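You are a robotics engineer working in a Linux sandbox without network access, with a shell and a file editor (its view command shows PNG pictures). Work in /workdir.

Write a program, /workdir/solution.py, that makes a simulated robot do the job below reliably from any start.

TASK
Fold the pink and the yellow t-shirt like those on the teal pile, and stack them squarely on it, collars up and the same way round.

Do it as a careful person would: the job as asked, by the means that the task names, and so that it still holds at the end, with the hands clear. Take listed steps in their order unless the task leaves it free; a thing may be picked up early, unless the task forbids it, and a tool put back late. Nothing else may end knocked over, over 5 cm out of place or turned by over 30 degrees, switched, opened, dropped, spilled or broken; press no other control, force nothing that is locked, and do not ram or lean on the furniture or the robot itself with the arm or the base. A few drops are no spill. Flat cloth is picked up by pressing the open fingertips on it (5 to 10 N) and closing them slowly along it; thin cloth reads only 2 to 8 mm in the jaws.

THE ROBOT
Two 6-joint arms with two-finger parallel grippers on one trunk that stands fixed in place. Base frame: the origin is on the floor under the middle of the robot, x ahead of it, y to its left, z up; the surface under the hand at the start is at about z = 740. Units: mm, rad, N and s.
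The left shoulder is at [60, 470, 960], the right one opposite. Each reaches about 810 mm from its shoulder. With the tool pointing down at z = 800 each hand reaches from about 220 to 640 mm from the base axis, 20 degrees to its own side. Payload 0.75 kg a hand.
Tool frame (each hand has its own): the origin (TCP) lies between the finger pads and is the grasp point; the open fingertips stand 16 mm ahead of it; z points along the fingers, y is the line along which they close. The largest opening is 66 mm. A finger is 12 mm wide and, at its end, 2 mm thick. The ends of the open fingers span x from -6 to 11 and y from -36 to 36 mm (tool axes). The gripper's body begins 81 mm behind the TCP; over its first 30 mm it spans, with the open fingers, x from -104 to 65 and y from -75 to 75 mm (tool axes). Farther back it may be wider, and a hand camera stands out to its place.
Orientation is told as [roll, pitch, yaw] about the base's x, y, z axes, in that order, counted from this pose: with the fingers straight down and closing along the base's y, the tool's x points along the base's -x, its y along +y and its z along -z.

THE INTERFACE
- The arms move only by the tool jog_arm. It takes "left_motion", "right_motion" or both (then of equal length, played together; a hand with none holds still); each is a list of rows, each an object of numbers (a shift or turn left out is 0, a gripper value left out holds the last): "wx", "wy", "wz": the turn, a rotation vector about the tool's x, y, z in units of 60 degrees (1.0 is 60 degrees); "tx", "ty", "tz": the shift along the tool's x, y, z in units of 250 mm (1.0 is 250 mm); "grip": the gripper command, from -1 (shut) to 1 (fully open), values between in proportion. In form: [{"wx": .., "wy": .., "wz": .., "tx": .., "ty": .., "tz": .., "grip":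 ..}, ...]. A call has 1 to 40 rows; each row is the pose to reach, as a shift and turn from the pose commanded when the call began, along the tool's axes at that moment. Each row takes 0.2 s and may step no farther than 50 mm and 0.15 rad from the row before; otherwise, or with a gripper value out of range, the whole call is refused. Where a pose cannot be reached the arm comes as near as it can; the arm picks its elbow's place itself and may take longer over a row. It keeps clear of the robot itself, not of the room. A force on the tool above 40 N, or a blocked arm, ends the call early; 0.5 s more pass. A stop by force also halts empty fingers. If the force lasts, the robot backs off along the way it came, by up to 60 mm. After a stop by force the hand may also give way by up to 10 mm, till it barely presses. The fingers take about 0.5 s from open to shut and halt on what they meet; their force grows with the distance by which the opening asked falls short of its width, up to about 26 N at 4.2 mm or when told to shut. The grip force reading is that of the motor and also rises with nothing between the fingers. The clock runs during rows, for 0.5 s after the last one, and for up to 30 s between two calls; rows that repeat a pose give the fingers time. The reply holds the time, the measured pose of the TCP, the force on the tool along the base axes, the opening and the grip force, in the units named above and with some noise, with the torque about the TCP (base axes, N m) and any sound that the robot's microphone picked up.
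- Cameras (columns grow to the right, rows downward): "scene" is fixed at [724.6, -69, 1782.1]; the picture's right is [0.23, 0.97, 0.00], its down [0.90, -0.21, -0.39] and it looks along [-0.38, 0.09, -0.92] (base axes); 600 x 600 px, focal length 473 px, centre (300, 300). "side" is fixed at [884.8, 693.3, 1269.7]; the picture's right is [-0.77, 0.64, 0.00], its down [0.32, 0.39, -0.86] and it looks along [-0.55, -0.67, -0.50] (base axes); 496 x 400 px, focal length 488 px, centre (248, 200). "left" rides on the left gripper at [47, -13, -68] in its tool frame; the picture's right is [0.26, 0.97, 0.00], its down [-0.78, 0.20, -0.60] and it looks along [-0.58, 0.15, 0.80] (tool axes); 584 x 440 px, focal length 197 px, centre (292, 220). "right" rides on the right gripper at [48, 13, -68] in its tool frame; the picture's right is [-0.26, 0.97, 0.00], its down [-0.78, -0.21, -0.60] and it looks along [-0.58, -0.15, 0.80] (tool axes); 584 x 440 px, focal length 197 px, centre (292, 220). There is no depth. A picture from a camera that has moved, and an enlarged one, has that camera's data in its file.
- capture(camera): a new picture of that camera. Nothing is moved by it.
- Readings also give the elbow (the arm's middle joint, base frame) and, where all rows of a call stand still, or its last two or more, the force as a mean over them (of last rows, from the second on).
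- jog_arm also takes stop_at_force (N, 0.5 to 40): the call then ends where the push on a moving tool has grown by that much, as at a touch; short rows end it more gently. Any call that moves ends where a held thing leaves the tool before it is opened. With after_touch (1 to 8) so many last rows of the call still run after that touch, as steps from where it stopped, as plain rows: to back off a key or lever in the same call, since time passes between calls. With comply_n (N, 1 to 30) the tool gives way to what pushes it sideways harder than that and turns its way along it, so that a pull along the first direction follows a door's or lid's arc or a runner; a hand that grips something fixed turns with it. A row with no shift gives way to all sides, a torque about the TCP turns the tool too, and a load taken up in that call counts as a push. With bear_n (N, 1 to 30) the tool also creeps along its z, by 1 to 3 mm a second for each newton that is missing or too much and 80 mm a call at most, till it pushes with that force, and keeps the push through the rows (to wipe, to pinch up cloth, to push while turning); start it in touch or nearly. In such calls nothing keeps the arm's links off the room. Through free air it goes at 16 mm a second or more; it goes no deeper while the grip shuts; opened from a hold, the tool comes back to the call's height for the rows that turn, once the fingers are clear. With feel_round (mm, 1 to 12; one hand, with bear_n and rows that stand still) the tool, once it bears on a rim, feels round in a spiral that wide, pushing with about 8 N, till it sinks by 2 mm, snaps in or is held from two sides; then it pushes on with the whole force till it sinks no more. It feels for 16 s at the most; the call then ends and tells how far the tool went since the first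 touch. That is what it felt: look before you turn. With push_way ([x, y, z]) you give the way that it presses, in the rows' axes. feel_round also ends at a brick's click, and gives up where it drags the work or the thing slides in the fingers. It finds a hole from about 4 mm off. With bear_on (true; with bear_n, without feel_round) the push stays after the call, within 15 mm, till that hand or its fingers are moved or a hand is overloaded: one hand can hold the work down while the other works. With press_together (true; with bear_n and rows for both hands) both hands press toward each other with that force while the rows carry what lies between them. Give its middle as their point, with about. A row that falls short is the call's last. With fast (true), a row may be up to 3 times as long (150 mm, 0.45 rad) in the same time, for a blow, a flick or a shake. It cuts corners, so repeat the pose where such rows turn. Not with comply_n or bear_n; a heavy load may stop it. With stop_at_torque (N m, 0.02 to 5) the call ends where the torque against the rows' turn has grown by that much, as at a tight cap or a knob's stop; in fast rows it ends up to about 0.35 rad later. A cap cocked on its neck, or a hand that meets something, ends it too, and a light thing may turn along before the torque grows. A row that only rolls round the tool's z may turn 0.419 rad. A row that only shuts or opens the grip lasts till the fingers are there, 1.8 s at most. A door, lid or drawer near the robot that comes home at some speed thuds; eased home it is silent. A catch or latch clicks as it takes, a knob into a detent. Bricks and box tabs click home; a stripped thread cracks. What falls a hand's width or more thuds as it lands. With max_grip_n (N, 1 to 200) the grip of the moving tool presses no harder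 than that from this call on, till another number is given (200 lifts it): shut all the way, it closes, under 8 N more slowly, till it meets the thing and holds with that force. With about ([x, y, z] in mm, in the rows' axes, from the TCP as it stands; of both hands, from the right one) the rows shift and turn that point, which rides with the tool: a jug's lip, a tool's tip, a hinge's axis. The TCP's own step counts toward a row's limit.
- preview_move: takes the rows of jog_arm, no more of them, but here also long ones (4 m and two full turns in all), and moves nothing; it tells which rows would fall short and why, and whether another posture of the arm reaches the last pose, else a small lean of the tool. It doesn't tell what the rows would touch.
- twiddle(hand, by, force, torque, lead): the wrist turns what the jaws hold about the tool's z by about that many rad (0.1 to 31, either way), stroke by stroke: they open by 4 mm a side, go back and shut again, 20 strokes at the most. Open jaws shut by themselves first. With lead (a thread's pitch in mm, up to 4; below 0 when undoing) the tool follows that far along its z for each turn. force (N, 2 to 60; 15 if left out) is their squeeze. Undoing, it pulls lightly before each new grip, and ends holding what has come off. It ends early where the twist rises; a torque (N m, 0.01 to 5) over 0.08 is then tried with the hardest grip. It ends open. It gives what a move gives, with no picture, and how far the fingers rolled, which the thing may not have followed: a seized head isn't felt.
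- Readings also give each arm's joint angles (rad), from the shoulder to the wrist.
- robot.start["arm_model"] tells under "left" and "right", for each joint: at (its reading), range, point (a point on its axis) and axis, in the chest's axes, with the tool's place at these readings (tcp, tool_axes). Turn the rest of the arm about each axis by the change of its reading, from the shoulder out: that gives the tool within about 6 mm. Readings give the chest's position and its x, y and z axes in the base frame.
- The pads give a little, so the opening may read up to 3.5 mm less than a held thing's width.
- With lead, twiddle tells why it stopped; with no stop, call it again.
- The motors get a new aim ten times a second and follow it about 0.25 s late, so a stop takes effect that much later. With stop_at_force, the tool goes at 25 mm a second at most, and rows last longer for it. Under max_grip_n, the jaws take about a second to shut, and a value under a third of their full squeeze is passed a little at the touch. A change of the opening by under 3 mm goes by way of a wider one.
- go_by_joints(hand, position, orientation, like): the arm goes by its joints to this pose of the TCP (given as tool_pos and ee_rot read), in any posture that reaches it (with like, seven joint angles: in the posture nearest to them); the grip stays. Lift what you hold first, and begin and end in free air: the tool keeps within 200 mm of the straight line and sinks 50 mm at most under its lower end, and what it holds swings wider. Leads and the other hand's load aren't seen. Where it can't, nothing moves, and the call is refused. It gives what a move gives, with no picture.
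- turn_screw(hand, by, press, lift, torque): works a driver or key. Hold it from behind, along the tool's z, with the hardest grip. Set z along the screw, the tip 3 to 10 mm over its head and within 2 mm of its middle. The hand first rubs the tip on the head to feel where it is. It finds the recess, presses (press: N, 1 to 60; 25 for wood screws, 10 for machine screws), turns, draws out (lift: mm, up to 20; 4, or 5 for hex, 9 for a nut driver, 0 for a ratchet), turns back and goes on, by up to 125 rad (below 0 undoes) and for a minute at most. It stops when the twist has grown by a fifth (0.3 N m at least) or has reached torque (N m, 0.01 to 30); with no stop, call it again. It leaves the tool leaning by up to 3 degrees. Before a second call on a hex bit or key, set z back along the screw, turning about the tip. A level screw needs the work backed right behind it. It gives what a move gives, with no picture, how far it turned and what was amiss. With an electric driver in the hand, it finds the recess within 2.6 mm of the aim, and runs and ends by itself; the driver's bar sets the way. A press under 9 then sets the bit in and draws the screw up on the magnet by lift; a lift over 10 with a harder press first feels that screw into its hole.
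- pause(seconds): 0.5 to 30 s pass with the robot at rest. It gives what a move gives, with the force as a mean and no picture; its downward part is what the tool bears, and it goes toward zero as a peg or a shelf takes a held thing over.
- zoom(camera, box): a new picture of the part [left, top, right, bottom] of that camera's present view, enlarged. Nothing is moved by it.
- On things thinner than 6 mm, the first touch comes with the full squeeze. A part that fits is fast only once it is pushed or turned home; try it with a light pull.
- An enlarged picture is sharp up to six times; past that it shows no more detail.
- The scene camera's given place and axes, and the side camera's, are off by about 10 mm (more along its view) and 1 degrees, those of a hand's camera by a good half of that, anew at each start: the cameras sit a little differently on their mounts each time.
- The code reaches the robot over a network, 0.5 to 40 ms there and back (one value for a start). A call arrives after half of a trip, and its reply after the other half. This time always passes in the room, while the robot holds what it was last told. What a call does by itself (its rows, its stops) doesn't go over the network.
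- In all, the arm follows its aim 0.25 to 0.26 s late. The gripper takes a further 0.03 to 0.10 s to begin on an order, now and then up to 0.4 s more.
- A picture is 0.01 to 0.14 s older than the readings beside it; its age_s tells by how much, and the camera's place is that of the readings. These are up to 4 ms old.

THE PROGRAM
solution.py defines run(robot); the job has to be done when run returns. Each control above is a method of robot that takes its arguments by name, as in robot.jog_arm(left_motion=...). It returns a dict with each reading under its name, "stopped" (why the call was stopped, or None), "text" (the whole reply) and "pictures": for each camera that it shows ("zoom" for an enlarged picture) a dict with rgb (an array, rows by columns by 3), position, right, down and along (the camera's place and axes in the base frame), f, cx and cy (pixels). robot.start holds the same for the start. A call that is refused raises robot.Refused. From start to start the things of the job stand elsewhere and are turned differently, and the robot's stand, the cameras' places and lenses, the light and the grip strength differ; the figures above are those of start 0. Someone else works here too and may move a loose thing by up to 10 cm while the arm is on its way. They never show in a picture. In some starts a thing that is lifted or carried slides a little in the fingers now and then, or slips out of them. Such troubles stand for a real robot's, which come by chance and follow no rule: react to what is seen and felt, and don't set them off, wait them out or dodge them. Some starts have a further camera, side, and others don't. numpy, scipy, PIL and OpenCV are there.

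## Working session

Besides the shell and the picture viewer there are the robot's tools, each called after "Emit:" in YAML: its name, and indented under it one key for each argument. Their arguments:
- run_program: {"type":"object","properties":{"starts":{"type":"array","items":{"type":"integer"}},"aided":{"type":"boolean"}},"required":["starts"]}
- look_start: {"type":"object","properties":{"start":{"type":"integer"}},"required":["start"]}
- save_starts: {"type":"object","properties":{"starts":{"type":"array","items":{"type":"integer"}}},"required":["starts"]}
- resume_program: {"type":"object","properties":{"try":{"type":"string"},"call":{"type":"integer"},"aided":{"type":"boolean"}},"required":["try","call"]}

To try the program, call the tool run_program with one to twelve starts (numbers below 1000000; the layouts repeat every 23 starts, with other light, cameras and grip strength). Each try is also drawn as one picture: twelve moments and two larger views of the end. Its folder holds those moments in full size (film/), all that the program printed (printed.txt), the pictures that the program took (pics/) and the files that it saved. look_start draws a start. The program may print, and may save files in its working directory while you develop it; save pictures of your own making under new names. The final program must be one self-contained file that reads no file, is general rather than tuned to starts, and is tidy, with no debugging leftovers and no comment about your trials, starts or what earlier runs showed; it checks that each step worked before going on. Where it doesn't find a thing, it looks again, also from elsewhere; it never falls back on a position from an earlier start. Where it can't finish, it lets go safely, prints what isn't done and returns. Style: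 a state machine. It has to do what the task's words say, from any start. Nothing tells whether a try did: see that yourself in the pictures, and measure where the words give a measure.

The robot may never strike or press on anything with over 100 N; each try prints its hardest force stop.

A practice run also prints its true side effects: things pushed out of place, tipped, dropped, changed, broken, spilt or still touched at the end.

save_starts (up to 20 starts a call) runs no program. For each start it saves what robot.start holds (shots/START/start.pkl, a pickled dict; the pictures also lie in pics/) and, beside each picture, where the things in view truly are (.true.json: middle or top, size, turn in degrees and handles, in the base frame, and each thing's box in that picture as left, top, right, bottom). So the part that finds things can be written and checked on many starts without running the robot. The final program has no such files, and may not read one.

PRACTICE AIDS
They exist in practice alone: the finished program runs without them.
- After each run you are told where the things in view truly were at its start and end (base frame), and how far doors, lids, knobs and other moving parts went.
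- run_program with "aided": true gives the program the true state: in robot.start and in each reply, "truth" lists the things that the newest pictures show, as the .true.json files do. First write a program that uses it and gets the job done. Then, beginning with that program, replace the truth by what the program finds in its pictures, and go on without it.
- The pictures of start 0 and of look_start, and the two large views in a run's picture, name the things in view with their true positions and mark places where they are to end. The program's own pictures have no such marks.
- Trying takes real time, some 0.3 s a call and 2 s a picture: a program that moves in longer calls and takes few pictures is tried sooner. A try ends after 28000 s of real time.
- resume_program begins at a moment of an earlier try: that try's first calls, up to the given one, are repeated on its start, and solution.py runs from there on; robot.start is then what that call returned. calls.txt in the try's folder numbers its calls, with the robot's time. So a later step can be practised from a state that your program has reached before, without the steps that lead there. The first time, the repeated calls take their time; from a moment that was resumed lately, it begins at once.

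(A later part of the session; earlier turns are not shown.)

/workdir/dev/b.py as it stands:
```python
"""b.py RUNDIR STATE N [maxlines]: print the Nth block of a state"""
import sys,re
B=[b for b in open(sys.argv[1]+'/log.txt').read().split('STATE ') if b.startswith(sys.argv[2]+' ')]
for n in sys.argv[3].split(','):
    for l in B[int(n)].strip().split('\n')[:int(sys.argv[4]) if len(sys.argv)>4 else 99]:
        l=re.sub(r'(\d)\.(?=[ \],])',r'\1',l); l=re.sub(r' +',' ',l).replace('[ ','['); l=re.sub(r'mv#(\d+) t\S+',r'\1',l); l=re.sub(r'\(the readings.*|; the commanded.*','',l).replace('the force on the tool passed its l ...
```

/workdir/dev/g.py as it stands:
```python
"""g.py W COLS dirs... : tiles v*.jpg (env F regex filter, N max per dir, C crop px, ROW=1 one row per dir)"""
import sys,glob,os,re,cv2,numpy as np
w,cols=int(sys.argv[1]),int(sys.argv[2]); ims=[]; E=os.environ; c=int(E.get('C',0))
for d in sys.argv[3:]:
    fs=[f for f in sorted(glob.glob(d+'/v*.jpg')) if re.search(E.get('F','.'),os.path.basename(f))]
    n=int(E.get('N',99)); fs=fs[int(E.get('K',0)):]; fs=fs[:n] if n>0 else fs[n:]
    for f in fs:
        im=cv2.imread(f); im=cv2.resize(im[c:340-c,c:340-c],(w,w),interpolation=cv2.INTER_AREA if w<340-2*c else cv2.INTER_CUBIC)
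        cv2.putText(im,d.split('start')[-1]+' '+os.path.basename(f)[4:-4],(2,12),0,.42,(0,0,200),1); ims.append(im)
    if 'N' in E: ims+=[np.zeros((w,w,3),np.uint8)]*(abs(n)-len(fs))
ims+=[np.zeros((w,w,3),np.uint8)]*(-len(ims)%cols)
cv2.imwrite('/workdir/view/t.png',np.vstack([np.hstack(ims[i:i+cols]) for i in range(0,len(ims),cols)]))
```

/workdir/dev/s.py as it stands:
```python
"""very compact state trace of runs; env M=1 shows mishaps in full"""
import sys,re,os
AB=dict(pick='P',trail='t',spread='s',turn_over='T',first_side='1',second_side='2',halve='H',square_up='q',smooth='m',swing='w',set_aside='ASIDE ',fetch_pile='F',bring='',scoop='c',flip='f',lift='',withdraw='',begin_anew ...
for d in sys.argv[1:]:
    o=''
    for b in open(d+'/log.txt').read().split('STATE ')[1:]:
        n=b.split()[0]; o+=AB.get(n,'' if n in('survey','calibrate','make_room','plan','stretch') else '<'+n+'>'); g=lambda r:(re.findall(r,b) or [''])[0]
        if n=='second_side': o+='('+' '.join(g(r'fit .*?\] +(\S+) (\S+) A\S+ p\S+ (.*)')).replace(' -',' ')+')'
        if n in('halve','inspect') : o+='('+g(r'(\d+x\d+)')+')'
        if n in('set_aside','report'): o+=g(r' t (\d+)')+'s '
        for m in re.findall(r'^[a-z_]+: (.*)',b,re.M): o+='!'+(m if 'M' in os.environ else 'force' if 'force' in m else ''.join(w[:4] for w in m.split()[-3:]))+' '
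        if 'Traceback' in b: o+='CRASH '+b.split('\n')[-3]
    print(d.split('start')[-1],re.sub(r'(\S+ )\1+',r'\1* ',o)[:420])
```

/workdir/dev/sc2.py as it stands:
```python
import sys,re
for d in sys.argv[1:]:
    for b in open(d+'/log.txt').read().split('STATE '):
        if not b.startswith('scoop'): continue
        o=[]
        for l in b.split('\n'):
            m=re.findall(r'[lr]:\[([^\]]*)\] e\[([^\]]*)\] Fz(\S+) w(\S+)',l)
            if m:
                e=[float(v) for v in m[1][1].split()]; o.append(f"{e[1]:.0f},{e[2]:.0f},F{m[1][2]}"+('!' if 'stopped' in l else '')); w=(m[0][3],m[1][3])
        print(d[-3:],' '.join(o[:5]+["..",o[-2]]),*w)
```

Emit:
run_program:
  starts: [190,191,194,196,200,202,203,204,205,207,210,211]

```text
start 190: the program ran to its end; ended at 503 s after 359 calls; force stops 1, the hardest at 46 N; side effects: yellow shirt is still touched; picture: runs/071_start190/film.png
truly, at the start (base frame, mm): pink t-shirt middle [359.0, 367.0, 766.0], its own corners (two of the hem, then the upper outer ends) [[377.0, 361.0, 741.0], [343.0, 418.0, 741.0], [320.0, 454.0, 745.0], [426.0, 294.0, 741.0]], the middle of its top edge [358.0, 482.0, 741.0], 24% lying open; yellow t-shirt middle [315.0, -416.0, 766.0], its own corners (two of the hem, then the upper outer ends) [[298.0, -408.0, 741.0], [325.0, -469.0, 741.0], [342.0, -507.0, 745.0], [258.0, -335.0, 741.0]], the middle of its top edge [301.0, -530.0, 741.0], 24% lying open
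truly, at the end (base frame, mm): pink t-shirt middle [446.0, 491.0, 752.0], its own corners (two of the hem, then the upper outer ends) [[347.0, 507.0, 744.0], [373.0, 469.0, 749.0], [446.0, 539.0, 745.0], [413.0, 493.0, 754.0]], the middle of its top edge [335.0, 500.0, 742.0], 26% lying open; yellow t-shirt middle [478.0, -15.0, 745.0], its own corners (two of the hem, then the upper outer ends) [[305.0, -164.0, 764.0], [307.0, 100.0, 769.0], [580.0, 151.0, 772.0], [627.0, -162.0, 752.0]], the middle of its top edge [665.0, -17.0, 748.0], 81% lying open; folded teal t-shirt middle [605.0, -441.0, 750.0], turned -91.0 degrees; folded teal t-shirt middle [595.0, -445.0, 771.0], turned -89.0 degrees; laundry basket middle [720.0, 500.0, 775.0], turned -85.0 degrees

start 191: the program ran to its end; ended at 662 s after 555 calls; force stops 0; side effects: none; picture: runs/071_start191/film.png
truly, at the start (base frame, mm): pink t-shirt middle [518.0, 436.0, 766.0], its own corners (two of the hem, then the upper outer ends) [[535.0, 426.0, 741.0], [511.0, 489.0, 741.0], [496.0, 528.0, 745.0], [570.0, 351.0, 741.0]], the middle of its top edge [538.0, 549.0, 741.0], 24% lying open; yellow t-shirt middle [496.0, -322.0, 766.0], its own corners (two of the hem, then the upper outer ends) [[481.0, -310.0, 741.0], [493.0, -376.0, 741.0], [502.0, -417.0, 745.0], [459.0, -230.0, 741.0]], the middle of its top edge [456.0, -431.0, 741.0], 24% lying open
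truly, at the end (base frame, mm): pink t-shirt middle [738.0, -374.0, 812.0], its own corners (two of the hem, then the upper outer ends) [[836.0, -303.0, 804.0], [800.0, -412.0, 809.0], [741.0, -342.0, 810.0], [804.0, -359.0, 814.0]], the middle of its top edge [838.0, -376.0, 792.0], 26% lying open; yellow t-shirt middle [734.0, -374.0, 791.0], its own corners (two of the hem, then the upper outer ends) [[838.0, -329.0, 789.0], [826.0, -460.0, 798.0], [791.0, -390.0, 790.0], [726.0, -422.0, 790.0]], the middle of its top edge [847.0, -360.0, 784.0], 30% lying open; folded teal t-shirt middle [741.0, -373.0, 771.0], turned -89.0 degrees; folded teal t-shirt middle [751.0, -368.0, 750.0], turned -92.0 degrees

start 194: the program ran to its end; ended at 499 s after 411 calls; force stops 0; side effects: none; picture: runs/071_start194/film.png
truly, at the start (base frame, mm): pink t-shirt middle [416.0, 226.0, 766.0], its own corners (two of the hem, then the upper outer ends) [[432.0, 216.0, 741.0], [412.0, 279.0, 741.0], [399.0, 319.0, 745.0], [464.0, 139.0, 741.0]], the middle of its top edge [442.0, 338.0, 741.0], 24% lying open; yellow t-shirt middle [324.0, -514.0, 766.0], its own corners (two of the hem, then the upper outer ends) [[308.0, -504.0, 741.0], [330.0, -567.0, 741.0], [345.0, -607.0, 745.0], [274.0, -428.0, 741.0]], the middle of its top edge [302.0, -626.0, 741.0], 24% lying open
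truly, at the end (base frame, mm): pink t-shirt middle [574.0, -552.0, 816.0], its own corners (two of the hem, then the upper outer ends) [[666.0, -461.0, 808.0], [657.0, -609.0, 809.0], [577.0, -518.0, 807.0], [559.0, -543.0, 809.0]], the middle of its top edge [680.0, -565.0, 794.0], 27% lying open; yellow t-shirt middle [578.0, -551.0, 793.0], its own corners (two of the hem, then the upper outer ends) [[673.0, -494.0, 797.0], [669.0, -615.0, 783.0], [575.0, -533.0, 795.0], [622.0, -542.0, 788.0]], the middle of its top edge [690.0, -540.0, 783.0], 27% lying open; folded teal t-shirt middle [587.0, -544.0, 771.0], turned -94.0 degrees; folded teal t-shirt middle [605.0, -558.0, 750.0], turned -95.0 degrees

start 196: the program ran to its end; ended at 567 s after 455 calls; force stops 7, the hardest at 40 N; side effects: none; picture: runs/071_start196/film.png
truly, at the start (base frame, mm): pink t-shirt middle [511.0, 434.0, 766.0], its own corners (two of the hem, then the upper outer ends) [[525.0, 421.0, 741.0], [514.0, 487.0, 741.0], [507.0, 529.0, 745.0], [545.0, 340.0, 741.0]], the middle of its top edge [553.0, 541.0, 741.0], 24% lying open; yellow t-shirt middle [431.0, -416.0, 766.0], its own corners (two of the hem, then the upper outer ends) [[416.0, -405.0, 741.0], [431.0, -470.0, 741.0], [440.0, -511.0, 745.0], [392.0, -325.0, 741.0]], the middle of its top edge [396.0, -526.0, 741.0], 25% lying open
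truly, at the end (base frame, mm): pink t-shirt middle [725.0, -385.0, 814.0], its own corners (two of the hem, then the upper outer ends) [[807.0, -339.0, 809.0], [815.0, -394.0, 800.0], [727.0, -346.0, 808.0], [762.0, -376.0, 810.0]], the middle of its top edge [822.0, -375.0, 797.0], 25% lying open; yellow t-shirt middle [722.0, -382.0, 791.0], its own corners (two of the hem, then the upper outer ends) [[809.0, -291.0, 788.0], [843.0, -437.0, 785.0], [761.0, -395.0, 786.0], [718.0, -439.0, 795.0]], the middle of its top edge [834.0, -376.0, 783.0], 28% lying open; folded teal t-shirt middle [729.0, -377.0, 771.0], turned -84.0 degrees; folded teal t-shirt middle [741.0, -368.0, 750.0], turned -87.0 degrees

start 200: the program ran to its end; ended at 502 s after 355 calls; force stops 0; side effects: yellow shirt is still touched; picture: runs/071_start200/film.png
truly, at the start (base frame, mm): pink t-shirt middle [376.0, 415.0, 766.0], its own corners (two of the hem, then the upper outer ends) [[394.0, 409.0, 741.0], [358.0, 466.0, 741.0], [335.0, 501.0, 745.0], [443.0, 343.0, 741.0]], the middle of its top edge [373.0, 530.0, 741.0], 24% lying open; yellow t-shirt middle [312.0, -302.0, 766.0], its own corners (two of the hem, then the upper outer ends) [[295.0, -292.0, 741.0], [319.0, -355.0, 741.0], [334.0, -394.0, 745.0], [260.0, -217.0, 741.0]], the middle of its top edge [292.0, -415.0, 741.0], 24% lying open
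truly, at the end (base frame, mm): pink t-shirt middle [431.0, 500.0, 752.0], its own corners (two of the hem, then the upper outer ends) [[344.0, 536.0, 754.0], [332.0, 466.0, 749.0], [432.0, 555.0, 747.0], [396.0, 495.0, 763.0]], the middle of its top edge [322.0, 496.0, 742.0], 26% lying open; yellow t-shirt middle [394.0, 29.0, 750.0], its own corners (two of the hem, then the upper outer ends) [[343.0, -141.0, 742.0], [426.0, -132.0, 745.0], [608.0, 38.0, 750.0], [334.0, 162.0, 761.0]], the middle of its top edge [414.0, 177.0, 763.0], 61% lying open; folded teal t-shirt middle [595.0, -345.0, 771.0], turned -89.0 degrees; folded teal t-shirt middle [605.0, -341.0, 750.0], turned -91.0 degrees

start 202: the program ran to its end; ended at 494 s after 403 calls; force stops 0; side effects: none; picture: runs/071_start202/film.png
truly, at the start (base frame, mm): pink t-shirt middle [619.0, 335.0, 766.0], its own corners (two of the hem, then the upper outer ends) [[637.0, 329.0, 741.0], [601.0, 386.0, 741.0], [578.0, 421.0, 745.0], [687.0, 263.0, 741.0]], the middle of its top edge [616.0, 450.0, 741.0], 24% lying open; yellow t-shirt middle [529.0, -388.0, 766.0], its own corners (two of the hem, then the upper outer ends) [[517.0, -374.0, 741.0], [517.0, -441.0, 741.0], [517.0, -483.0, 745.0], [510.0, -291.0, 741.0]], the middle of its top edge [470.0, -487.0, 741.0], 24% lying open
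truly, at the end (base frame, mm): pink t-shirt middle [782.0, -428.0, 814.0], its own corners (two of the hem, then the upper outer ends) [[881.0, -408.0, 794.0], [862.0, -487.0, 814.0], [788.0, -390.0, 823.0], [807.0, -369.0, 816.0]], the middle of its top edge [885.0, -440.0, 796.0], 27% lying open; yellow t-shirt middle [776.0, -437.0, 792.0], its own corners (two of the hem, then the upper outer ends) [[852.0, -444.0, 787.0], [856.0, -513.0, 793.0], [830.0, -495.0, 800.0], [794.0, -450.0, 795.0]], the middle of its top edge [889.0, -429.0, 790.0], 26% lying open; folded teal t-shirt middle [780.0, -432.0, 771.0], turned -96.0 degrees; folded teal t-shirt middle [790.0, -434.0, 750.0], turned -99.0 degrees

start 203: the program ran to its end; ended at 497 s after 411 calls; force stops 0; side effects: none; picture: runs/071_start203/film.png
truly, at the start (base frame, mm): pink t-shirt middle [570.0, 234.0, 766.0], its own corners (two of the hem, then the upper outer ends) [[589.0, 232.0, 741.0], [544.0, 280.0, 741.0], [514.0, 311.0, 745.0], [651.0, 176.0, 741.0]], the middle of its top edge [545.0, 346.0, 741.0], 24% lying open; yellow t-shirt middle [468.0, -435.0, 766.0], its own corners (two of the hem, then the upper outer ends) [[456.0, -421.0, 741.0], [454.0, -487.0, 741.0], [454.0, -529.0, 745.0], [451.0, -338.0, 741.0]], the middle of its top edge [407.0, -533.0, 741.0], 24% lying open
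truly, at the end (base frame, mm): pink t-shirt middle [729.0, -496.0, 813.0], its own corners (two of the hem, then the upper outer ends) [[835.0, -454.0, 801.0], [809.0, -549.0, 802.0], [721.0, -463.0, 810.0], [750.0, -478.0, 808.0]], the middle of its top edge [828.0, -505.0, 802.0], 25% lying open; yellow t-shirt middle [729.0, -484.0, 791.0], its own corners (two of the hem, then the upper outer ends) [[830.0, -456.0, 791.0], [818.0, -576.0, 791.0], [790.0, -482.0, 788.0], [730.0, -532.0, 790.0]], the middle of its top edge [844.0, -485.0, 784.0], 28% lying open; folded teal t-shirt middle [736.0, -490.0, 771.0], turned -94.0 degrees; folded teal t-shirt middle [746.0, -490.0, 750.0], turned -97.0 degrees

start 204: the program ran to its end; ended at 546 s after 450 calls; force stops 3, the hardest at 40 N; side effects: none; picture: runs/071_start204/film.png
truly, at the start (base frame, mm): pink t-shirt middle [625.0, 449.0, 766.0], its own corners (two of the hem, then the upper outer ends) [[644.0, 444.0, 741.0], [605.0, 498.0, 741.0], [581.0, 533.0, 745.0], [697.0, 380.0, 741.0]], the middle of its top edge [616.0, 563.0, 741.0], 24% lying open; yellow t-shirt middle [601.0, -428.0, 766.0], its own corners (two of the hem, then the upper outer ends) [[586.0, -416.0, 741.0], [599.0, -482.0, 741.0], [608.0, -523.0, 745.0], [563.0, -337.0, 741.0]], the middle of its top edge [563.0, -537.0, 741.0], 24% lying open
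truly, at the end (base frame, mm): pink t-shirt middle [562.0, 495.0, 753.0], its own corners (two of the hem, then the upper outer ends) [[471.0, 560.0, 762.0], [468.0, 474.0, 750.0], [560.0, 539.0, 745.0], [541.0, 552.0, 749.0]], the middle of its top edge [456.0, 488.0, 742.0], 25% lying open; yellow t-shirt middle [542.0, 61.0, 765.0], its own corners (two of the hem, then the upper outer ends) [[641.0, 86.0, 741.0], [665.0, 85.0, 761.0], [583.0, 108.0, 772.0], [574.0, 118.0, 779.0]], the middle of its top edge [534.0, 108.0, 774.0], 19% lying open

start 205: the program ran to its end; ended at 488 s after 396 calls; force stops 0; side effects: shirt pile was pushed out of place; picture: runs/071_start205/film.png
truly, at the start (base frame, mm): pink t-shirt middle [535.0, 285.0, 766.0], its own corners (two of the hem, then the upper outer ends) [[553.0, 280.0, 741.0], [516.0, 335.0, 741.0], [492.0, 370.0, 745.0], [606.0, 216.0, 741.0]], the middle of its top edge [528.0, 400.0, 741.0], 24% lying open; yellow t-shirt middle [479.0, -517.0, 766.0], its own corners (two of the hem, then the upper outer ends) [[467.0, -503.0, 741.0], [467.0, -570.0, 741.0], [467.0, -612.0, 745.0], [460.0, -420.0, 741.0]], the middle of its top edge [420.0, -616.0, 741.0], 24% lying open
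truly, at the end (base frame, mm): pink t-shirt middle [460.0, 94.0, 762.0], its own corners (two of the hem, then the upper outer ends) [[576.0, 174.0, 749.0], [567.0, 95.0, 741.0], [469.0, 141.0, 784.0], [476.0, 132.0, 770.0]], the middle of its top edge [369.0, 139.0, 763.0], 27% lying open; yellow t-shirt middle [734.0, -477.0, 778.0], its own corners (two of the hem, then the upper outer ends) [[830.0, -510.0, 768.0], [772.0, -593.0, 804.0], [791.0, -488.0, 775.0], [746.0, -510.0, 793.0]], the middle of its top edge [851.0, -481.0, 757.0], 29% lying open

start 207: the program ran to its end; ended at 444 s after 365 calls; force stops 1, the hardest at 40 N; side effects: none; picture: runs/071_start207/film.png
truly, at the start (base frame, mm): pink t-shirt middle [499.0, 438.0, 766.0], its own corners (two of the hem, then the upper outer ends) [[518.0, 437.0, 741.0], [469.0, 482.0, 741.0], [438.0, 510.0, 745.0], [584.0, 386.0, 741.0]], the middle of its top edge [466.0, 548.0, 741.0], 24% lying open; yellow t-shirt middle [464.0, -340.0, 766.0], its own corners (two of the hem, then the upper outer ends) [[451.0, -327.0, 741.0], [456.0, -393.0, 741.0], [460.0, -435.0, 745.0], [437.0, -245.0, 741.0]], the middle of its top edge [413.0, -444.0, 741.0], 24% lying open
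truly, at the end (base frame, mm): pink t-shirt middle [727.0, -382.0, 813.0], its own corners (two of the hem, then the upper outer ends) [[826.0, -319.0, 793.0], [802.0, -427.0, 803.0], [711.0, -341.0, 811.0], [738.0, -374.0, 808.0]], the middle of its top edge [828.0, -385.0, 800.0], 26% lying open; yellow t-shirt middle [726.0, -380.0, 791.0], its own corners (two of the hem, then the upper outer ends) [[835.0, -369.0, 791.0], [803.0, -445.0, 791.0], [782.0, -366.0, 790.0], [710.0, -407.0, 793.0]], the middle of its top edge [828.0, -373.0, 794.0], 28% lying open; folded teal t-shirt middle [728.0, -383.0, 771.0], turned -92.0 degrees; folded teal t-shirt middle [738.0, -381.0, 750.0], turned -95.0 degrees

start 210: the program ran to its end; ended at 552 s after 440 calls; force stops 2, the hardest at 40 N; side effects: none; picture: runs/071_start210/film.png
truly, at the start (base frame, mm): pink t-shirt middle [630.0, 354.0, 766.0], its own corners (two of the hem, then the upper outer ends) [[646.0, 345.0, 741.0], [621.0, 407.0, 741.0], [605.0, 446.0, 745.0], [684.0, 271.0, 741.0]], the middle of its top edge [647.0, 468.0, 741.0], 24% lying open; yellow t-shirt middle [550.0, -397.0, 766.0], its own corners (two of the hem, then the upper outer ends) [[535.0, -386.0, 741.0], [550.0, -451.0, 741.0], [561.0, -492.0, 745.0], [508.0, -307.0, 741.0]], the middle of its top edge [516.0, -507.0, 741.0], 24% lying open
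truly, at the end (base frame, mm): pink t-shirt middle [560.0, 494.0, 753.0], its own corners (two of the hem, then the upper outer ends) [[466.0, 533.0, 758.0], [447.0, 476.0, 748.0], [558.0, 531.0, 745.0], [546.0, 566.0, 748.0]], the middle of its top edge [463.0, 498.0, 742.0], 23% lying open; yellow t-shirt middle [535.0, 80.0, 765.0], its own corners (two of the hem, then the upper outer ends) [[582.0, 97.0, 741.0], [586.0, 138.0, 761.0], [578.0, 51.0, 786.0], [561.0, 120.0, 770.0]], the middle of its top edge [572.0, 145.0, 767.0], 19% lying open

start 211: the program ran to its end; ended at 501 s after 410 calls; force stops 0; side effects: none; picture: runs/071_start211/film.png
truly, at the start (base frame, mm): pink t-shirt middle [646.0, 426.0, 766.0], its own corners (two of the hem, then the upper outer ends) [[665.0, 424.0, 741.0], [617.0, 470.0, 741.0], [586.0, 499.0, 745.0], [730.0, 373.0, 741.0]], the middle of its top edge [614.0, 536.0, 741.0], 24% lying open; yellow t-shirt middle [554.0, -267.0, 766.0], its own corners (two of the hem, then the upper outer ends) [[540.0, -256.0, 741.0], [553.0, -321.0, 741.0], [562.0, -362.0, 745.0], [515.0, -176.0, 741.0]], the middle of its top edge [518.0, -376.0, 741.0], 24% lying open
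truly, at the end (base frame, mm): pink t-shirt middle [831.0, -330.0, 813.0], its own corners (two of the hem, then the upper outer ends) [[930.0, -285.0, 802.0], [931.0, -389.0, 808.0], [820.0, -287.0, 818.0], [863.0, -267.0, 824.0]], the middle of its top edge [935.0, -341.0, 794.0], 25% lying open; yellow t-shirt middle [837.0, -342.0, 792.0], its own corners (two of the hem, then the upper outer ends) [[940.0, -290.0, 786.0], [917.0, -421.0, 783.0], [839.0, -426.0, 791.0], [828.0, -383.0, 805.0]], the middle of its top edge [943.0, -359.0, 783.0], 28% lying open; folded teal t-shirt middle [840.0, -341.0, 771.0], turned -94.0 degrees; folded teal t-shirt middle [851.0, -342.0, 750.0], turned -97.0 degrees
```

```bash
cd /workdir; python3 dev/s.py runs/071* | cut -c1-400; rm -f view/t.png; F='inspect|final' N=-5 C=50 python3 dev/g.py 180 10 runs/071*
```

```text
190 PtssTsT12(-93 100/95 89 96 86)qH(422x164)mwwASIDE 179s ASIDE 190s PtssssTsTsTs!tothefing ts!tothefing * PtssssssTsT
191 PtsssTsssTsT12(-90 100/100 82 100 93)qH(412x163)mmmwwASIDE 287s ASIDE 298s PtsssT12(87 100/99 62 92 92)qH(410x177)mwwFwcfI(212x198)wcfI(206x181)R!slidintoplac * REND660s 
194 Pt!catctheclot tssTsT12(-87 98/97 64 92 96)qH(410x174)mwwASIDE 202s ASIDE 213s PtssTsTsT12(-92 100/100 88 93 93)qH(410x170)mwwFwcfI(204x189)wwcfI(197x199)REND497s 
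196 PtsssTsT12(-89 100/99 79 99 99)qH(407x166)mwwASIDE 205s ASIDE 216s PtsssssTsTsTsT12(86 100/99 61 93 100)!force 2(86 100/99 61 93 100)qH(416x167)mwwFwcfI(197x197)wcfI(197x176)REND565s 
200 PtsssTsT12(-89 100/100 82 99 96)qH(416x168)mwwASIDE 197s ASIDE 208s Ptsssss!losttheclot tsssssss!shirwasfoun Ptsssss
202 PtssssTsT12(-90 100/99 86 99 96)qH(406x169)mwwASIDE 202s ASIDE 213s PtssssT12(90 100/99 91 102 89)qH(409x161)mwwFwcfI(209x177)wcfI(202x191)REND491s 
203 PtsssTsT12(-90 100/96 77 97 99)qH(412x173)mwwASIDE 199s ASIDE 210s PtsssT12(88 100/99 74 102 98)qH(410x167)mwwFwcfI(207x193)wcfI(197x186)REND495s 
204 PtsssTsT12(-88 100/99 78 95 96)qH(412x155)mwwASIDE 209s ASIDE 220s PtsssT12(92 100/99 95 108 95)qH(410x162)mmmwwFwc!force * cfI(167x187)U ANEW RP
205 PtssTsT12(-84 100/96 53 87 97)qH(401x167)mwwASIDE 176s ASIDE 187s PtsssT12(90 100/96 73 96 85)qH(420x165)mwwFwcfI(211x192)wc!undetheshir * cfI(173x212)U ANEW RP
207 PtssTsT12(-89 100/100 80 97 99)qH(415x177)mwwASIDE 191s ASIDE 202s PtssT12(90 100/99 89 97 87)qH(410x168)mwwFwcfI(195x200)wcfI(192x187)REND442s 
210 PtsssTsTsTsT12(-90 100/99 87 100 99)qH(416x158)mwwASIDE 246s ASIDE 258s PtssssT12(92 100/98 95 106 92)qH(410x160)mwwFwc!force * cfI(178x189)U ANEW RP
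211 PtssTsT12(-90 100/100 79 100 99)qH(417x153)mwwASIDE 194s ASIDE 205s PtsssT12(90 100/100 80 102 99)qH(413x163)mwwFwcfI(203x188)wcfI(207x168)REND498s 
```

View /workdir/view/t.png

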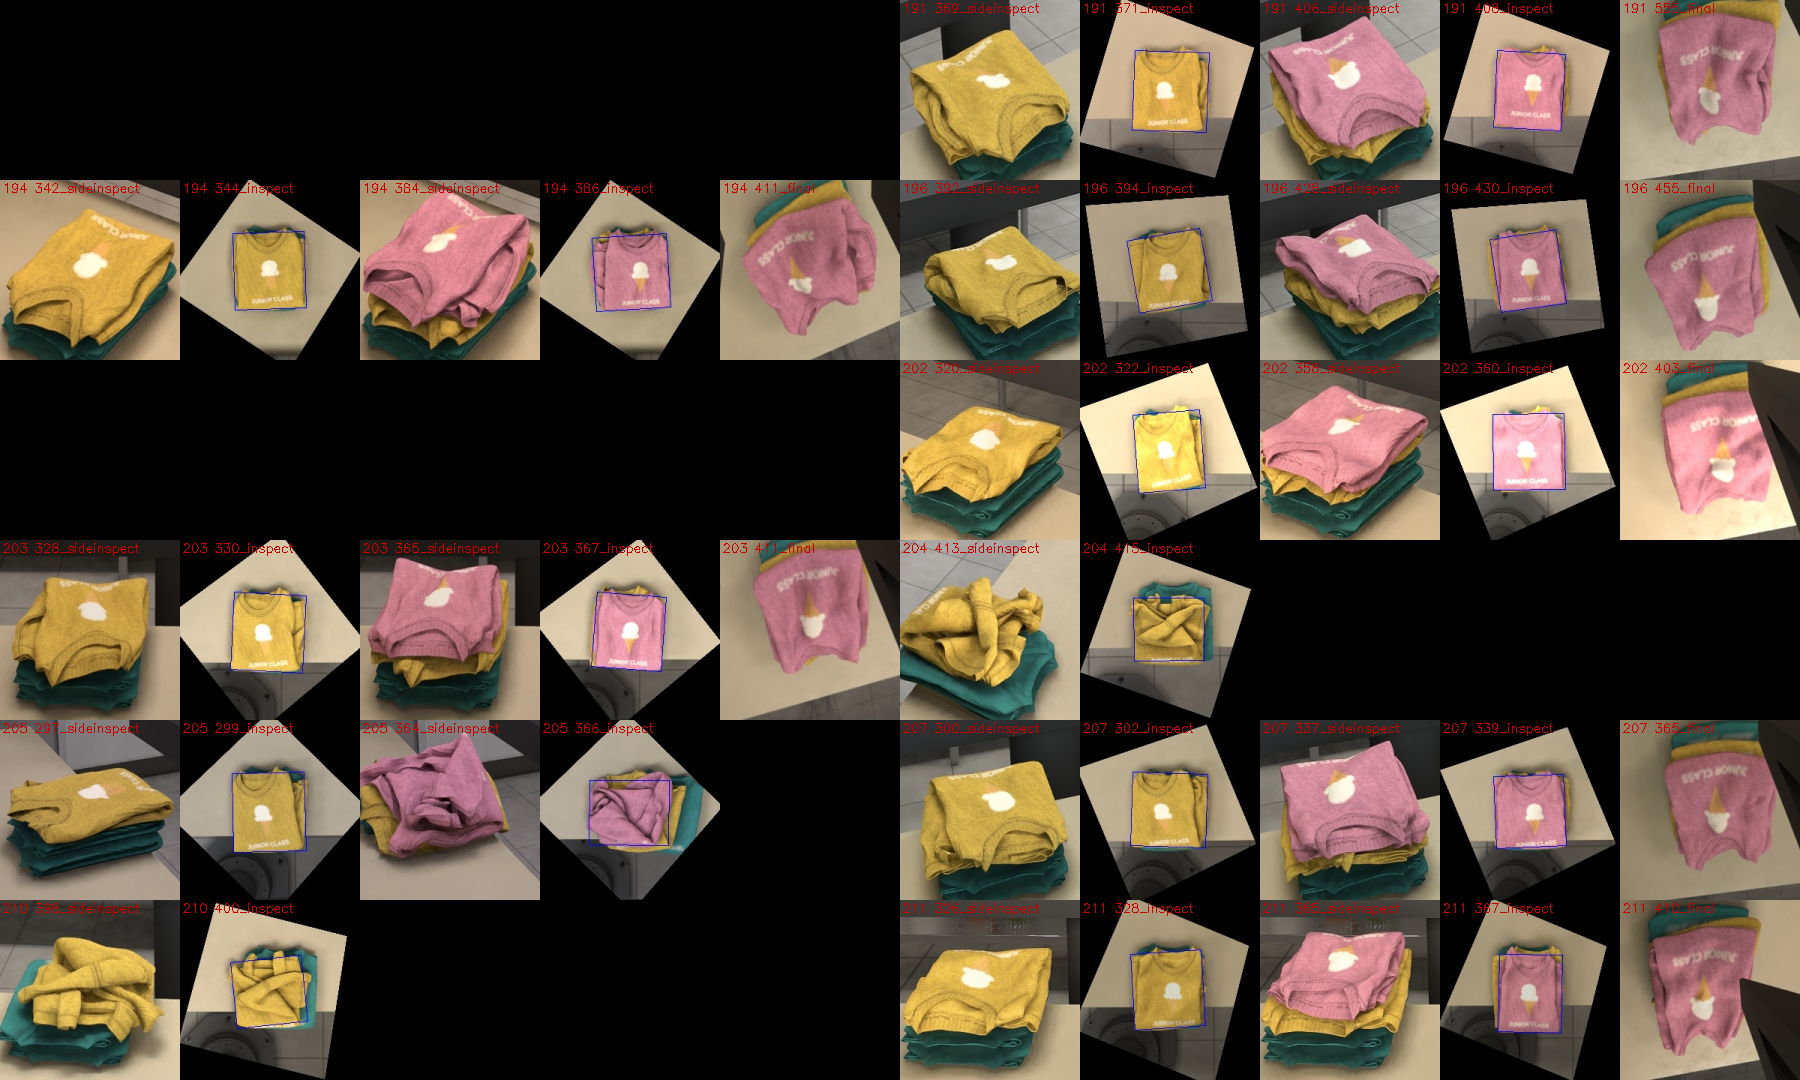

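```bash
cd /workdir; python3 dev/b.py runs/071_start204 scoop 0,1 | cut -c1-150;  python3 dev/b.py runs/071_start204 lift 0;  python3 dev/b.py runs/071_start204 flip 0;  python3 dev/b.py runs/071_start204 withdraw 0; rm -f view/t.png; F='scoop|lift|inspect' N=-5 C=50 python3 dev/g.py 300 5 runs/071_start{204,205,210}
```

```text
scoop call 331 t 416.3
 box [546 162] -2 216x175 ext [236 197] c14
 334 l:[491 256 98] e[-0 -3 4] Fz3 w61.0 r:[481 75 95] e[-3 5 1] Fz3 w61.2 
 336 l:[487 255 27] e[-4 -4 8] Fz14 w59.9 r:[483 78 31] e[-1 8 15] Fz13 w61.2 
 337 l:[487 255 28] e[-4 -4 2] Fz6 w60.1 r:[483 78 30] e[-1 8 9] Fz6 w61.2 
 338 l:[488 255 27] e[-3 6 2] Fz11 w60.1 r:[486 81 28] e[2 1 7] Fz7 w61.0 
 339 l:[492 253 27] e[2 14 2] Fz12 w60.7 r:[493 86 28] e[8 -4 7] Fz13 w61.0 
 340 l:[494 250 28] e[3 11 0] Fz7 w60.6 r:[493 86 28] e[8 -4 5] Fz10 w60.6 
 341 l:[494 249 28] e[3 9 -1] Fz-0 w60.7 r:[493 86 28] e[8 -4 5] Fz9 w60.6 
 342 l:[486 227 28] e[-4 -3 -1] Fz2 w60.9 r:[497 92 28] e[12 -8 5] Fz7 w60.9 
 343 l:[487 217 29] e[-3 -2 0] Fz4 w60.9 r:[501 99 28] e[15 -11 5] Fz8 w60.9 
 344 l:[487 208 30] e[-2 -2 1] Fz4 w60.9 r:[504 110 28] e[16 -10 5] Fz12 w60.9 
 345 l:[489 205 31] e[0 0 0] Fz0 w60.9 r:[500 118 28] e[0 0 0] Fz-1 w60.4 stopped in row 1 (right hand): F 40 N 
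 346 l:[491 269 31] e[-1 -1 -6] Fz-7 w60.9 r:[483 61 28] e[-0 1 -3] Fz-6 w60.8 
scoop: a move ended early: stopped in row 1 (right hand): F 40 N 
 347 l:[331 480 242] e[1 -0 -3] Fz2 w32.8 r:[338 -486 247] e[8 -6 2] Fz2 w32.5
scoop call 347 t 433.6
 box [545 162] -1 216x172 ext [236 185] c15
 352 l:[501 249 99] e[-0 -3 5] Fz3 w61.0 r:[494 77 96] e[-3 3 3] Fz3 w61.1 
 354 l:[498 247 27] e[-3 -5 7] Fz14 w59.9 r:[496 78 28] e[-1 4 11] Fz15 w60.3 
 355 l:[498 247 27] e[-3 -5 2] Fz7 w59.6 r:[497 78 28] e[-0 5 6] Fz8 w60.3 
 356 l:[498 247 27] e[-2 5 2] Fz10 w59.6 r:[501 81 28] e[4 -2 6] Fz8 w61.0 
 357 l:[502 245 28] e[1 13 2] Fz11 w60.4 r:[507 86 28] e[9 -8 6] Fz12 w61.0 
 358 l:[503 244 27] e[2 13 0] Fz-0 w60.6 r:[508 86 28] e[9 -7 6] Fz11 w61.0 
 359 l:[503 244 28] e[3 12 -2] Fz-2 w60.5 r:[508 87 28] e[9 -7 6] Fz10 w61.0 
 360 l:[504 243 28] e[3 11 -4] Fz1 w60.9 r:[508 87 28] e[9 -7 6] Fz9 w61.0 
 361 l:[497 230 28] e[-3 -2 -6] Fz-3 w60.8 r:[508 87 28] e[9 -7 6] Fz10 w61.0 
 362 l:[497 223 28] e[0 0 0] Fz-0 w60.8 r:[513 90 28] e[0 0 0] Fz-1 w60.2 stopped in row 1 (right hand): F 40 N 
 363 l:[501 264 35] e[-0 2 -7] Fz-7 w60.8 r:[495 65 28] e[-2 2 -2] Fz-6 w60.5 
scoop: a move ended early: stopped in row 1 (right hand): F 40 N 
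 364 l:[330 482 245] e[0 2 0] Fz2 w32.9 r:[335 -478 242] e[5 2 -3] Fz2 w32.6
lift call 401 t 483.5
 404 l:[514 212 48] e[3 -4 3] Fz3 w6.9 r:[510 114 46] e[2 3 1] Fz1 w6.3 
 405 l:[514 217 47] e[2 -6 2] Fz4 w6.9 r:[507 108 44] e[-1 4 -0] Fz2 w6.3 
 406 l:[514 223 47] e[2 -7 2] Fz2 w6.9 r:[507 102 46] e[-1 5 1] Fz1 w6.3 
 407 l:[511 227 46] e[-0 -10 1] Fz1 w6.9 r:[504 96 46] e[-3 6 1] Fz4 w6.3 
 408 l:[381 -75 228] e[-2 -1 -2] Fz2 w6.9 r:[383 -203 227] e[0 4 -3] Fz-5 w6.3
flip call 408 t 490.9
 409 l:[537 -76 60] e[-3 -4 2] Fz7 w6.8 r:[537 -202 62] e[-2 5 2] Fz5 w6.2
withdraw call 409 t 493.6
 410 l:[539 -14 101] e[-1 -2 -13] Fz-7 w0.0 r:[537 -205 53] e[-3 8 3] Fz6 w6.3 
 411 l:[537 -76 53] e[0 -3 5] Fz7 w0.0 r:[539 -262 108] e[-0 5 -8] Fz-6 w0.2 
 412 l:[198 755 284] e[-2 -4 -11] Fz-4 w0.0 r:[198 -752 284] e[-2 7 -11] Fz-4 w0.2
```

View /workdir/view/t.png

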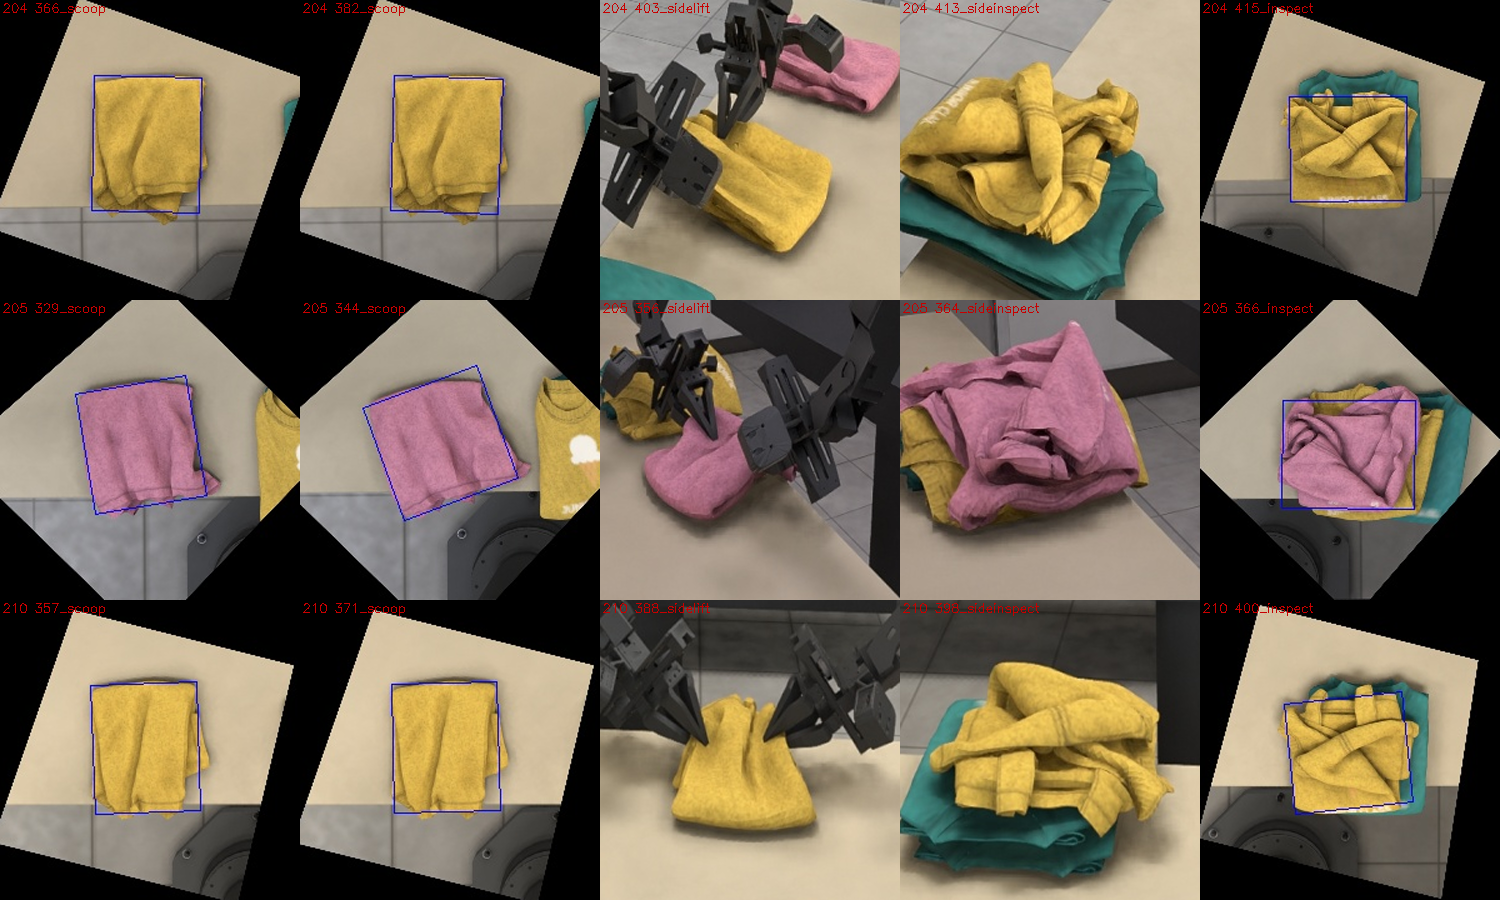

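```bash
cd /workdir && python3 dev/b.py runs/071_start205 scoop 1,2 | cut -c1-150; python3 dev/b.py runs/071_start205 swing -1;  python3 dev/b.py runs/071_start210 scoop 0 | cut -c1-150; sed -i 's/o\[:5\]+\["..",o\[-2\]\]/o/' dev/sc2.py; python3 dev/sc2.py runs/071*
```

```text
scoop call 312 t 384.9
 box [442 161] 1 199x180 ext [209 191] c15
 315 l:[392 248 100] e[2 -3 7] Fz3 w60.7 r:[392 72 102] e[-2 3 8] Fz4 w61.3 
 317 l:[389 248 27] e[-0 -3 7] Fz15 w59.8 r:[393 71 27] e[-1 2 10] Fz14 w60.7 
 318 l:[390 248 27] e[-0 -3 2] Fz1 w60.3 r:[393 71 27] e[-1 2 5] Fz4 w60.5 
 319 l:[392 245 27] e[2 5 2] Fz10 w60.7 r:[397 76 27] e[3 -3 5] Fz6 w60.6 
 320 l:[390 229 28] e[-1 -2 3] Fz6 w60.8 r:[401 84 27] e[8 -6 5] Fz12 w60.6 
 321 l:[390 218 28] e[-1 -2 3] Fz5 w60.8 r:[403 92 27] e[10 -8 5] Fz10 w61.1 
 322 l:[390 210 29] e[-0 -1 4] Fz5 w60.8 r:[403 103 27] e[10 -6 5] Fz8 w61.1 
 323 l:[390 200 28] e[-1 -0 3] Fz3 w60.8 r:[403 114 27] e[10 -5 5] Fz9 w61.1 
 324 l:[392 191 29] e[1 -1 3] Fz5 w60.8 r:[404 123 27] e[11 -6 5] Fz6 w61.1 
 325 l:[393 191 28] e[2 -2 3] Fz2 w8.4 r:[393 127 23] e[0 -0 1] Fz5 w4.8 
 326 l:[391 256 30] e[1 -4 -3] Fz-7 w60.3 r:[390 63 28] e[-4 3 -2] Fz-4 w60.5 
scoop: the fingers did not get under the shirt
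 327 l:[328 479 244] e[-2 -1 -1] Fz3 w32.6 r:[334 -474 246] e[4 5 1] Fz2 w32.8
scoop call 327 t 401.9
 box [427 115] 10 194x180 ext [209 209] c9
 330 l:[376 193 102] e[-0 -3 8] Fz3 w60.6 r:[406 23 98] e[-1 2 5] Fz3 w60.7 
 332 l:[377 195 27] e[-0 -2 7] Fz16 w60.0 r:[404 29 27] e[-4 8 10] Fz7 w60.2 
 333 l:[376 195 27] e[-0 -2 2] Fz-3 w60.1 r:[404 29 27] e[-4 8 8] Fz5 w60.3 
 334 l:[379 186 29] e[1 -1 4] Fz5 w60.4 r:[406 31 27] e[0 -1 7] Fz10 w60.2 
 335 l:[379 176 29] e[-1 -1 4] Fz4 w60.4 r:[410 36 27] e[6 -5 8] Fz10 w60.3 
 336 l:[383 167 29] e[1 -1 3] Fz5 w60.4 r:[414 44 27] e[11 -8 8] Fz8 w60.3 
 337 l:[384 157 27] e[1 -0 2] Fz6 w60.5 r:[415 51 27] e[14 -10 8] Fz7 w60.6 
 338 l:[390 153 27] e[4 6 2] Fz7 w60.3 r:[415 61 27] e[15 -10 8] Fz8 w60.5 
 339 l:[393 148 27] e[6 8 2] Fz9 w60.4 r:[413 69 27] e[15 -9 7] Fz7 w60.5 
 340 l:[387 140 27] e[0 -1 1] Fz4 w7.6 r:[400 77 22] e[2 -0 3] Fz2 w4.3 
 341 l:[377 202 31] e[2 -4 -2] Fz-8 w60.5 r:[404 20 30] e[-5 8 2] Fz-0 w60.4 
scoop: the fingers did not get under the shirt
 342 l:[335 477 245] e[5 -3 0] Fz1 w32.8 r:[335 -478 237] e[5 2 -8] Fz2 w33.6
swing call 310 t 384.9
 box [442 161] 181 199x180 ext [209 190] c15
scoop call 343 t 436.6
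 box [544 163] 2 206x169 ext [221 193] c13
 346 l:[491 241 96] e[2 -6 2] Fz3 w61.3 r:[494 84 98] e[1 7 5] Fz4 w60.8 
 348 l:[487 242 26] e[-2 -5 7] Fz13 w60.5 r:[492 85 29] e[-1 8 12] Fz10 w60.8 
 349 l:[487 242 26] e[-2 -5 2] Fz5 w60.4 r:[492 85 29] e[-1 8 8] Fz4 w60.8 
 350 l:[489 241 27] e[0 5 2] Fz11 w60.7 r:[497 86 28] e[4 -1 7] Fz8 w60.8 
 351 l:[489 227 27] e[-0 0 2] Fz5 w61.2 r:[504 91 28] e[10 -6 7] Fz13 w60.9 
 352 l:[491 219 27] e[1 2 2] Fz4 w61.2 r:[509 97 28] e[14 -9 5] Fz6 w60.9 
 353 l:[493 216 27] e[0 0 0] Fz-3 w60.8 r:[503 107 28] e[0 0 0] Fz-1 w60.5 stopped in row 1 (right hand): F 40 N 
 354 l:[486 254 27] e[-2 -3 -6] Fz-7 w60.8 r:[493 68 28] e[-1 1 -3] Fz-5 w60.7 
scoop: a move ended early: stopped in row 1 (right hand): F 40 N 
 355 l:[332 480 244] e[2 0 -1] Fz2 w32.9 r:[331 -482 242] e[1 -2 -3] Fz2 w32.5
191 3,6,F3 3,11,F14 3,5,F6 -3,6,F6 -5,5,F10 -5,6,F6 -5,6,F8 -5,6,F7 -5,5,F7 -1,3,F3 7.3 8.2
191 7,6,F4 5,11,F13 5,6,F3 -1,6,F8 -5,6,F8 -5,6,F8 -6,6,F7 -5,6,F7 -4,6,F7 -0,3,F4 8.2 8.4
194 2,7,F4 -0,8,F15 -0,3,F6 -5,3,F10 -7,3,F10 -8,3,F5 -8,3,F6 -9,3,F9 -8,3,F7 -2,-0,F3 7.6 8.0
194 5,4,F4 0,9,F15 0,3,F8 -5,3,F5 -7,3,F6 -7,3,F6 -7,3,F6 -7,3,F11 -6,3,F8 1,1,F3 8.5 7.8
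196 0,6,F4 1,11,F15 1,5,F7 -3,5,F9 -5,5,F12 -7,5,F14 -8,3,F12 -9,3,F6 -9,3,F10 -1,-2,F4 7.5 9.0
196 0,5,F4 1,11,F17 1,5,F8 -4,4,F15 -6,3,F8 -6,3,F7 -7,3,F8 -8,3,F9 -8,3,F10 -1,-1,F2 8.5 7.9
202 1,6,F4 2,10,F15 2,5,F6 -3,5,F11 -5,6,F13 -6,4,F6 -6,4,F9 -7,4,F7 -1,-1,F6 7.7 10.6
202 4,6,F4 3,10,F13 4,5,F6 -2,6,F7 -5,6,F9 -4,6,F9 -6,6,F7 -7,6,F9 -7,7,F10 -7,6,F10 0,-0,F4 8.2 7.4
203 6,6,F3 4,10,F13 4,5,F6 -1,5,F10 -3,6,F11 -5,5,F6 -5,5,F10 -5,5,F6 -5,5,F9 -1,1,F5 9.3 7.6
203 1,4,F3 3,10,F15 3,4,F6 -2,4,F10 -5,5,F6 -6,5,F6 -7,5,F8 -8,5,F11 -7,5,F7 -1,1,F6 9.2 8.1
204 5,1,F3 8,15,F13 8,9,F6 1,7,F7 -4,7,F13 -4,5,F10 -4,5,F9 -8,5,F7 -11,5,F8 -10,5,F12 0,0,F-1! 1,-3,F-6 -6,2,F2 32.8 32.5
204 3,3,F3 4,11,F15 5,6,F8 -2,6,F8 -8,6,F12 -7,6,F11 -7,6,F10 -7,6,F9 -7,6,F10 0,0,F-1! 2,-2,F-6 2,-3,F2 32.9 32.6
204 -0,3,F3 1,11,F15 1,5,F8 -5,5,F11 -8,5,F8 -7,6,F10 -7,6,F10 -10,6,F1 0,0,F-5! 1,-2,F-6 1,4,F2 33.0 33.3
204 0,3,F4 0,11,F15 0,6,F7 -5,6,F11 -9,6,F14 -8,4,F7 -8,4,F8 -8,4,F6 -8,4,F8 -8,4,F8 -3,4,F4 -7,4,F6 -10,4,F10 -12,4,F8 -13,4,F6 -1,-1,F6 7.0 6.3
205 7,10,F4 2,10,F14 2,5,F2 -4,5,F7 -4,5,F6 -5,5,F10 -4,5,F13 -4,3,F6 -4,3,F7 -1,3,F5 8.0 7.0
205 3,8,F4 2,10,F14 2,5,F4 -3,5,F6 -6,5,F12 -8,5,F10 -6,5,F8 -5,5,F9 -6,5,F6 -0,1,F5 3,-2,F-4 5,1,F2 32.6 32.8
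205 2,5,F3 8,10,F7 8,8,F5 -1,7,F10 -5,8,F10 -8,8,F8 -10,8,F7 -10,8,F8 -9,7,F7 -0,3,F2 8,2,F-0 2,-8,F2 32.8 33.6
205 -0,4,F3 18,36,F23 8,2,F-1 -1,2,F4 -0,2,F5 -1,2,F6 -4,2,F6 -1,2,F5 -4,2,F5 0,2,F4 7.3 5.0
207 3,5,F4 3,12,F16 3,5,F6 -2,6,F11 -4,6,F14 -6,4,F10 -6,4,F12 -6,4,F9 -7,4,F10 -0,-0,F3 7.6 7.4
207 4,4,F4 3,11,F15 3,6,F10 -3,6,F10 -5,6,F16 -7,5,F9 -9,5,F12 -9,5,F11 -9,5,F10 -1,-1,F4 7.4 8.0
210 7,5,F4 8,12,F10 8,8,F4 -1,7,F8 -6,7,F13 -9,5,F6 0,0,F-1! 1,-3,F-5 -2,-3,F2 32.9 32.5
210 0,3,F4 1,11,F13 1,6,F10 -5,6,F6 -9,6,F11 -11,6,F10 0,0,F-1! 2,-2,F-5 -6,2,F3 33.1 32.7
210 -3,3,F3 0,11,F12 0,6,F9 -6,6,F9 -11,6,F10 -13,6,F6 -11,6,F8 -13,6,F14 -13,5,F8 -13,4,F9 -14,4,F9 -0,-0,F4 7.3 5.4
211 3,8,F3 3,10,F12 3,5,F3 -3,5,F9 -4,6,F6 -6,6,F9 -5,6,F8 -7,6,F6 1,7,F3 4,7,F3 7.0 8.1
211 3,9,F4 2,10,F8 2,6,F8 -3,7,F9 -5,7,F10 -5,7,F8 -4,7,F7 -4,7,F8 -6,7,F8 2,9,F3 -3,6,F7 -1,5,F6 9.1 7.3
```

```bash
cd /workdir && rm -f view/t.png; ls runs/071_start205/v*.jpg | sed 's/.*\///' | tr '\n' ' '; python3 - <<'E'
import glob,re,cv2,numpy as np
ims=[]
d='/workdir/runs/071_start205'
fs=sorted(glob.glob(d+'/v*.jpg'),key=lambda f:int(re.search(r'/v(\d+)',f)[1]))
def pick(p,k): return [f for f in fs if p in f][k]
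for g,c in (pick('second_side',0),20),(pick('halve',0),50),(pick('smooth',0),90),(pick('smooth',1),90),(pick('scoop',1),90),(pick('scoop',2),90):
    ims.append(cv2.resize(cv2.imread(g)[c:340-c,c:340-c],(400,400),interpolation=cv2.INTER_CUBIC))
cv2.imwrite('/workdir/view/t.png',np.vstack([np.hstack(ims[i:i+3]) for i in (0,3)]))
E
```

```text
v01_4_survey.jpg v02_6_survey.jpg v03_51_make_room.jpg v04_53_pick.jpg v05_60_trail.jpg v06_70_spread.jpg v07_79_spread.jpg v08_83_turn_over.jpg v09_92_spread.jpg v10_96_turn_over.jpg v11_103_first_side.jpg v12_108_second_side.jpg v13_116_square_up.jpg v14_118_halve.jpg v15_124_halve.jpg v16_129_smooth.jpg v17_138_smooth.jpg v18_140_swing.jpg v19_145_swing.jpg v20_147_set_aside.jpg v21_158_set_aside.jpg v22_160_pick.jpg v23_167_trail.jpg v24_177_spread.jpg v25_188_spread.jpg v26_197_spread.jpg v27_201_turn_over.jpg v28_208_first_side.jpg v29_213_second_side.jpg v30_221_square_up.jpg v31_223_halve.jpg v32_229_halve.jpg v33_234_smooth.jpg v34_243_smooth.jpg v35_245_swing.jpg v36_250_swing.jpg v37_253_fetch_pile.jpg v38_257_fetch_pile.jpg v39_270_fetch_pile.jpg v40_272_bring.jpg v41_274_swing.jpg v42_276_scoop.jpg v43_289_sidelift.jpg v44_297_sideinspect.jpg v45_299_inspect.jpg v46_301_bring.jpg v47_312_swing.jpg v48_314_scoop.jpg v49_329_scoop.jpg v50_344_scoop.jpg v51_356_sidelift.jpg v52_364_sideinspect.jpg v53_366_inspect.jpg v54_368_unstack.jpg v55_379_return_pile.jpg v56_391_return_pile.jpg v57_395_return_pile.jpg 
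```

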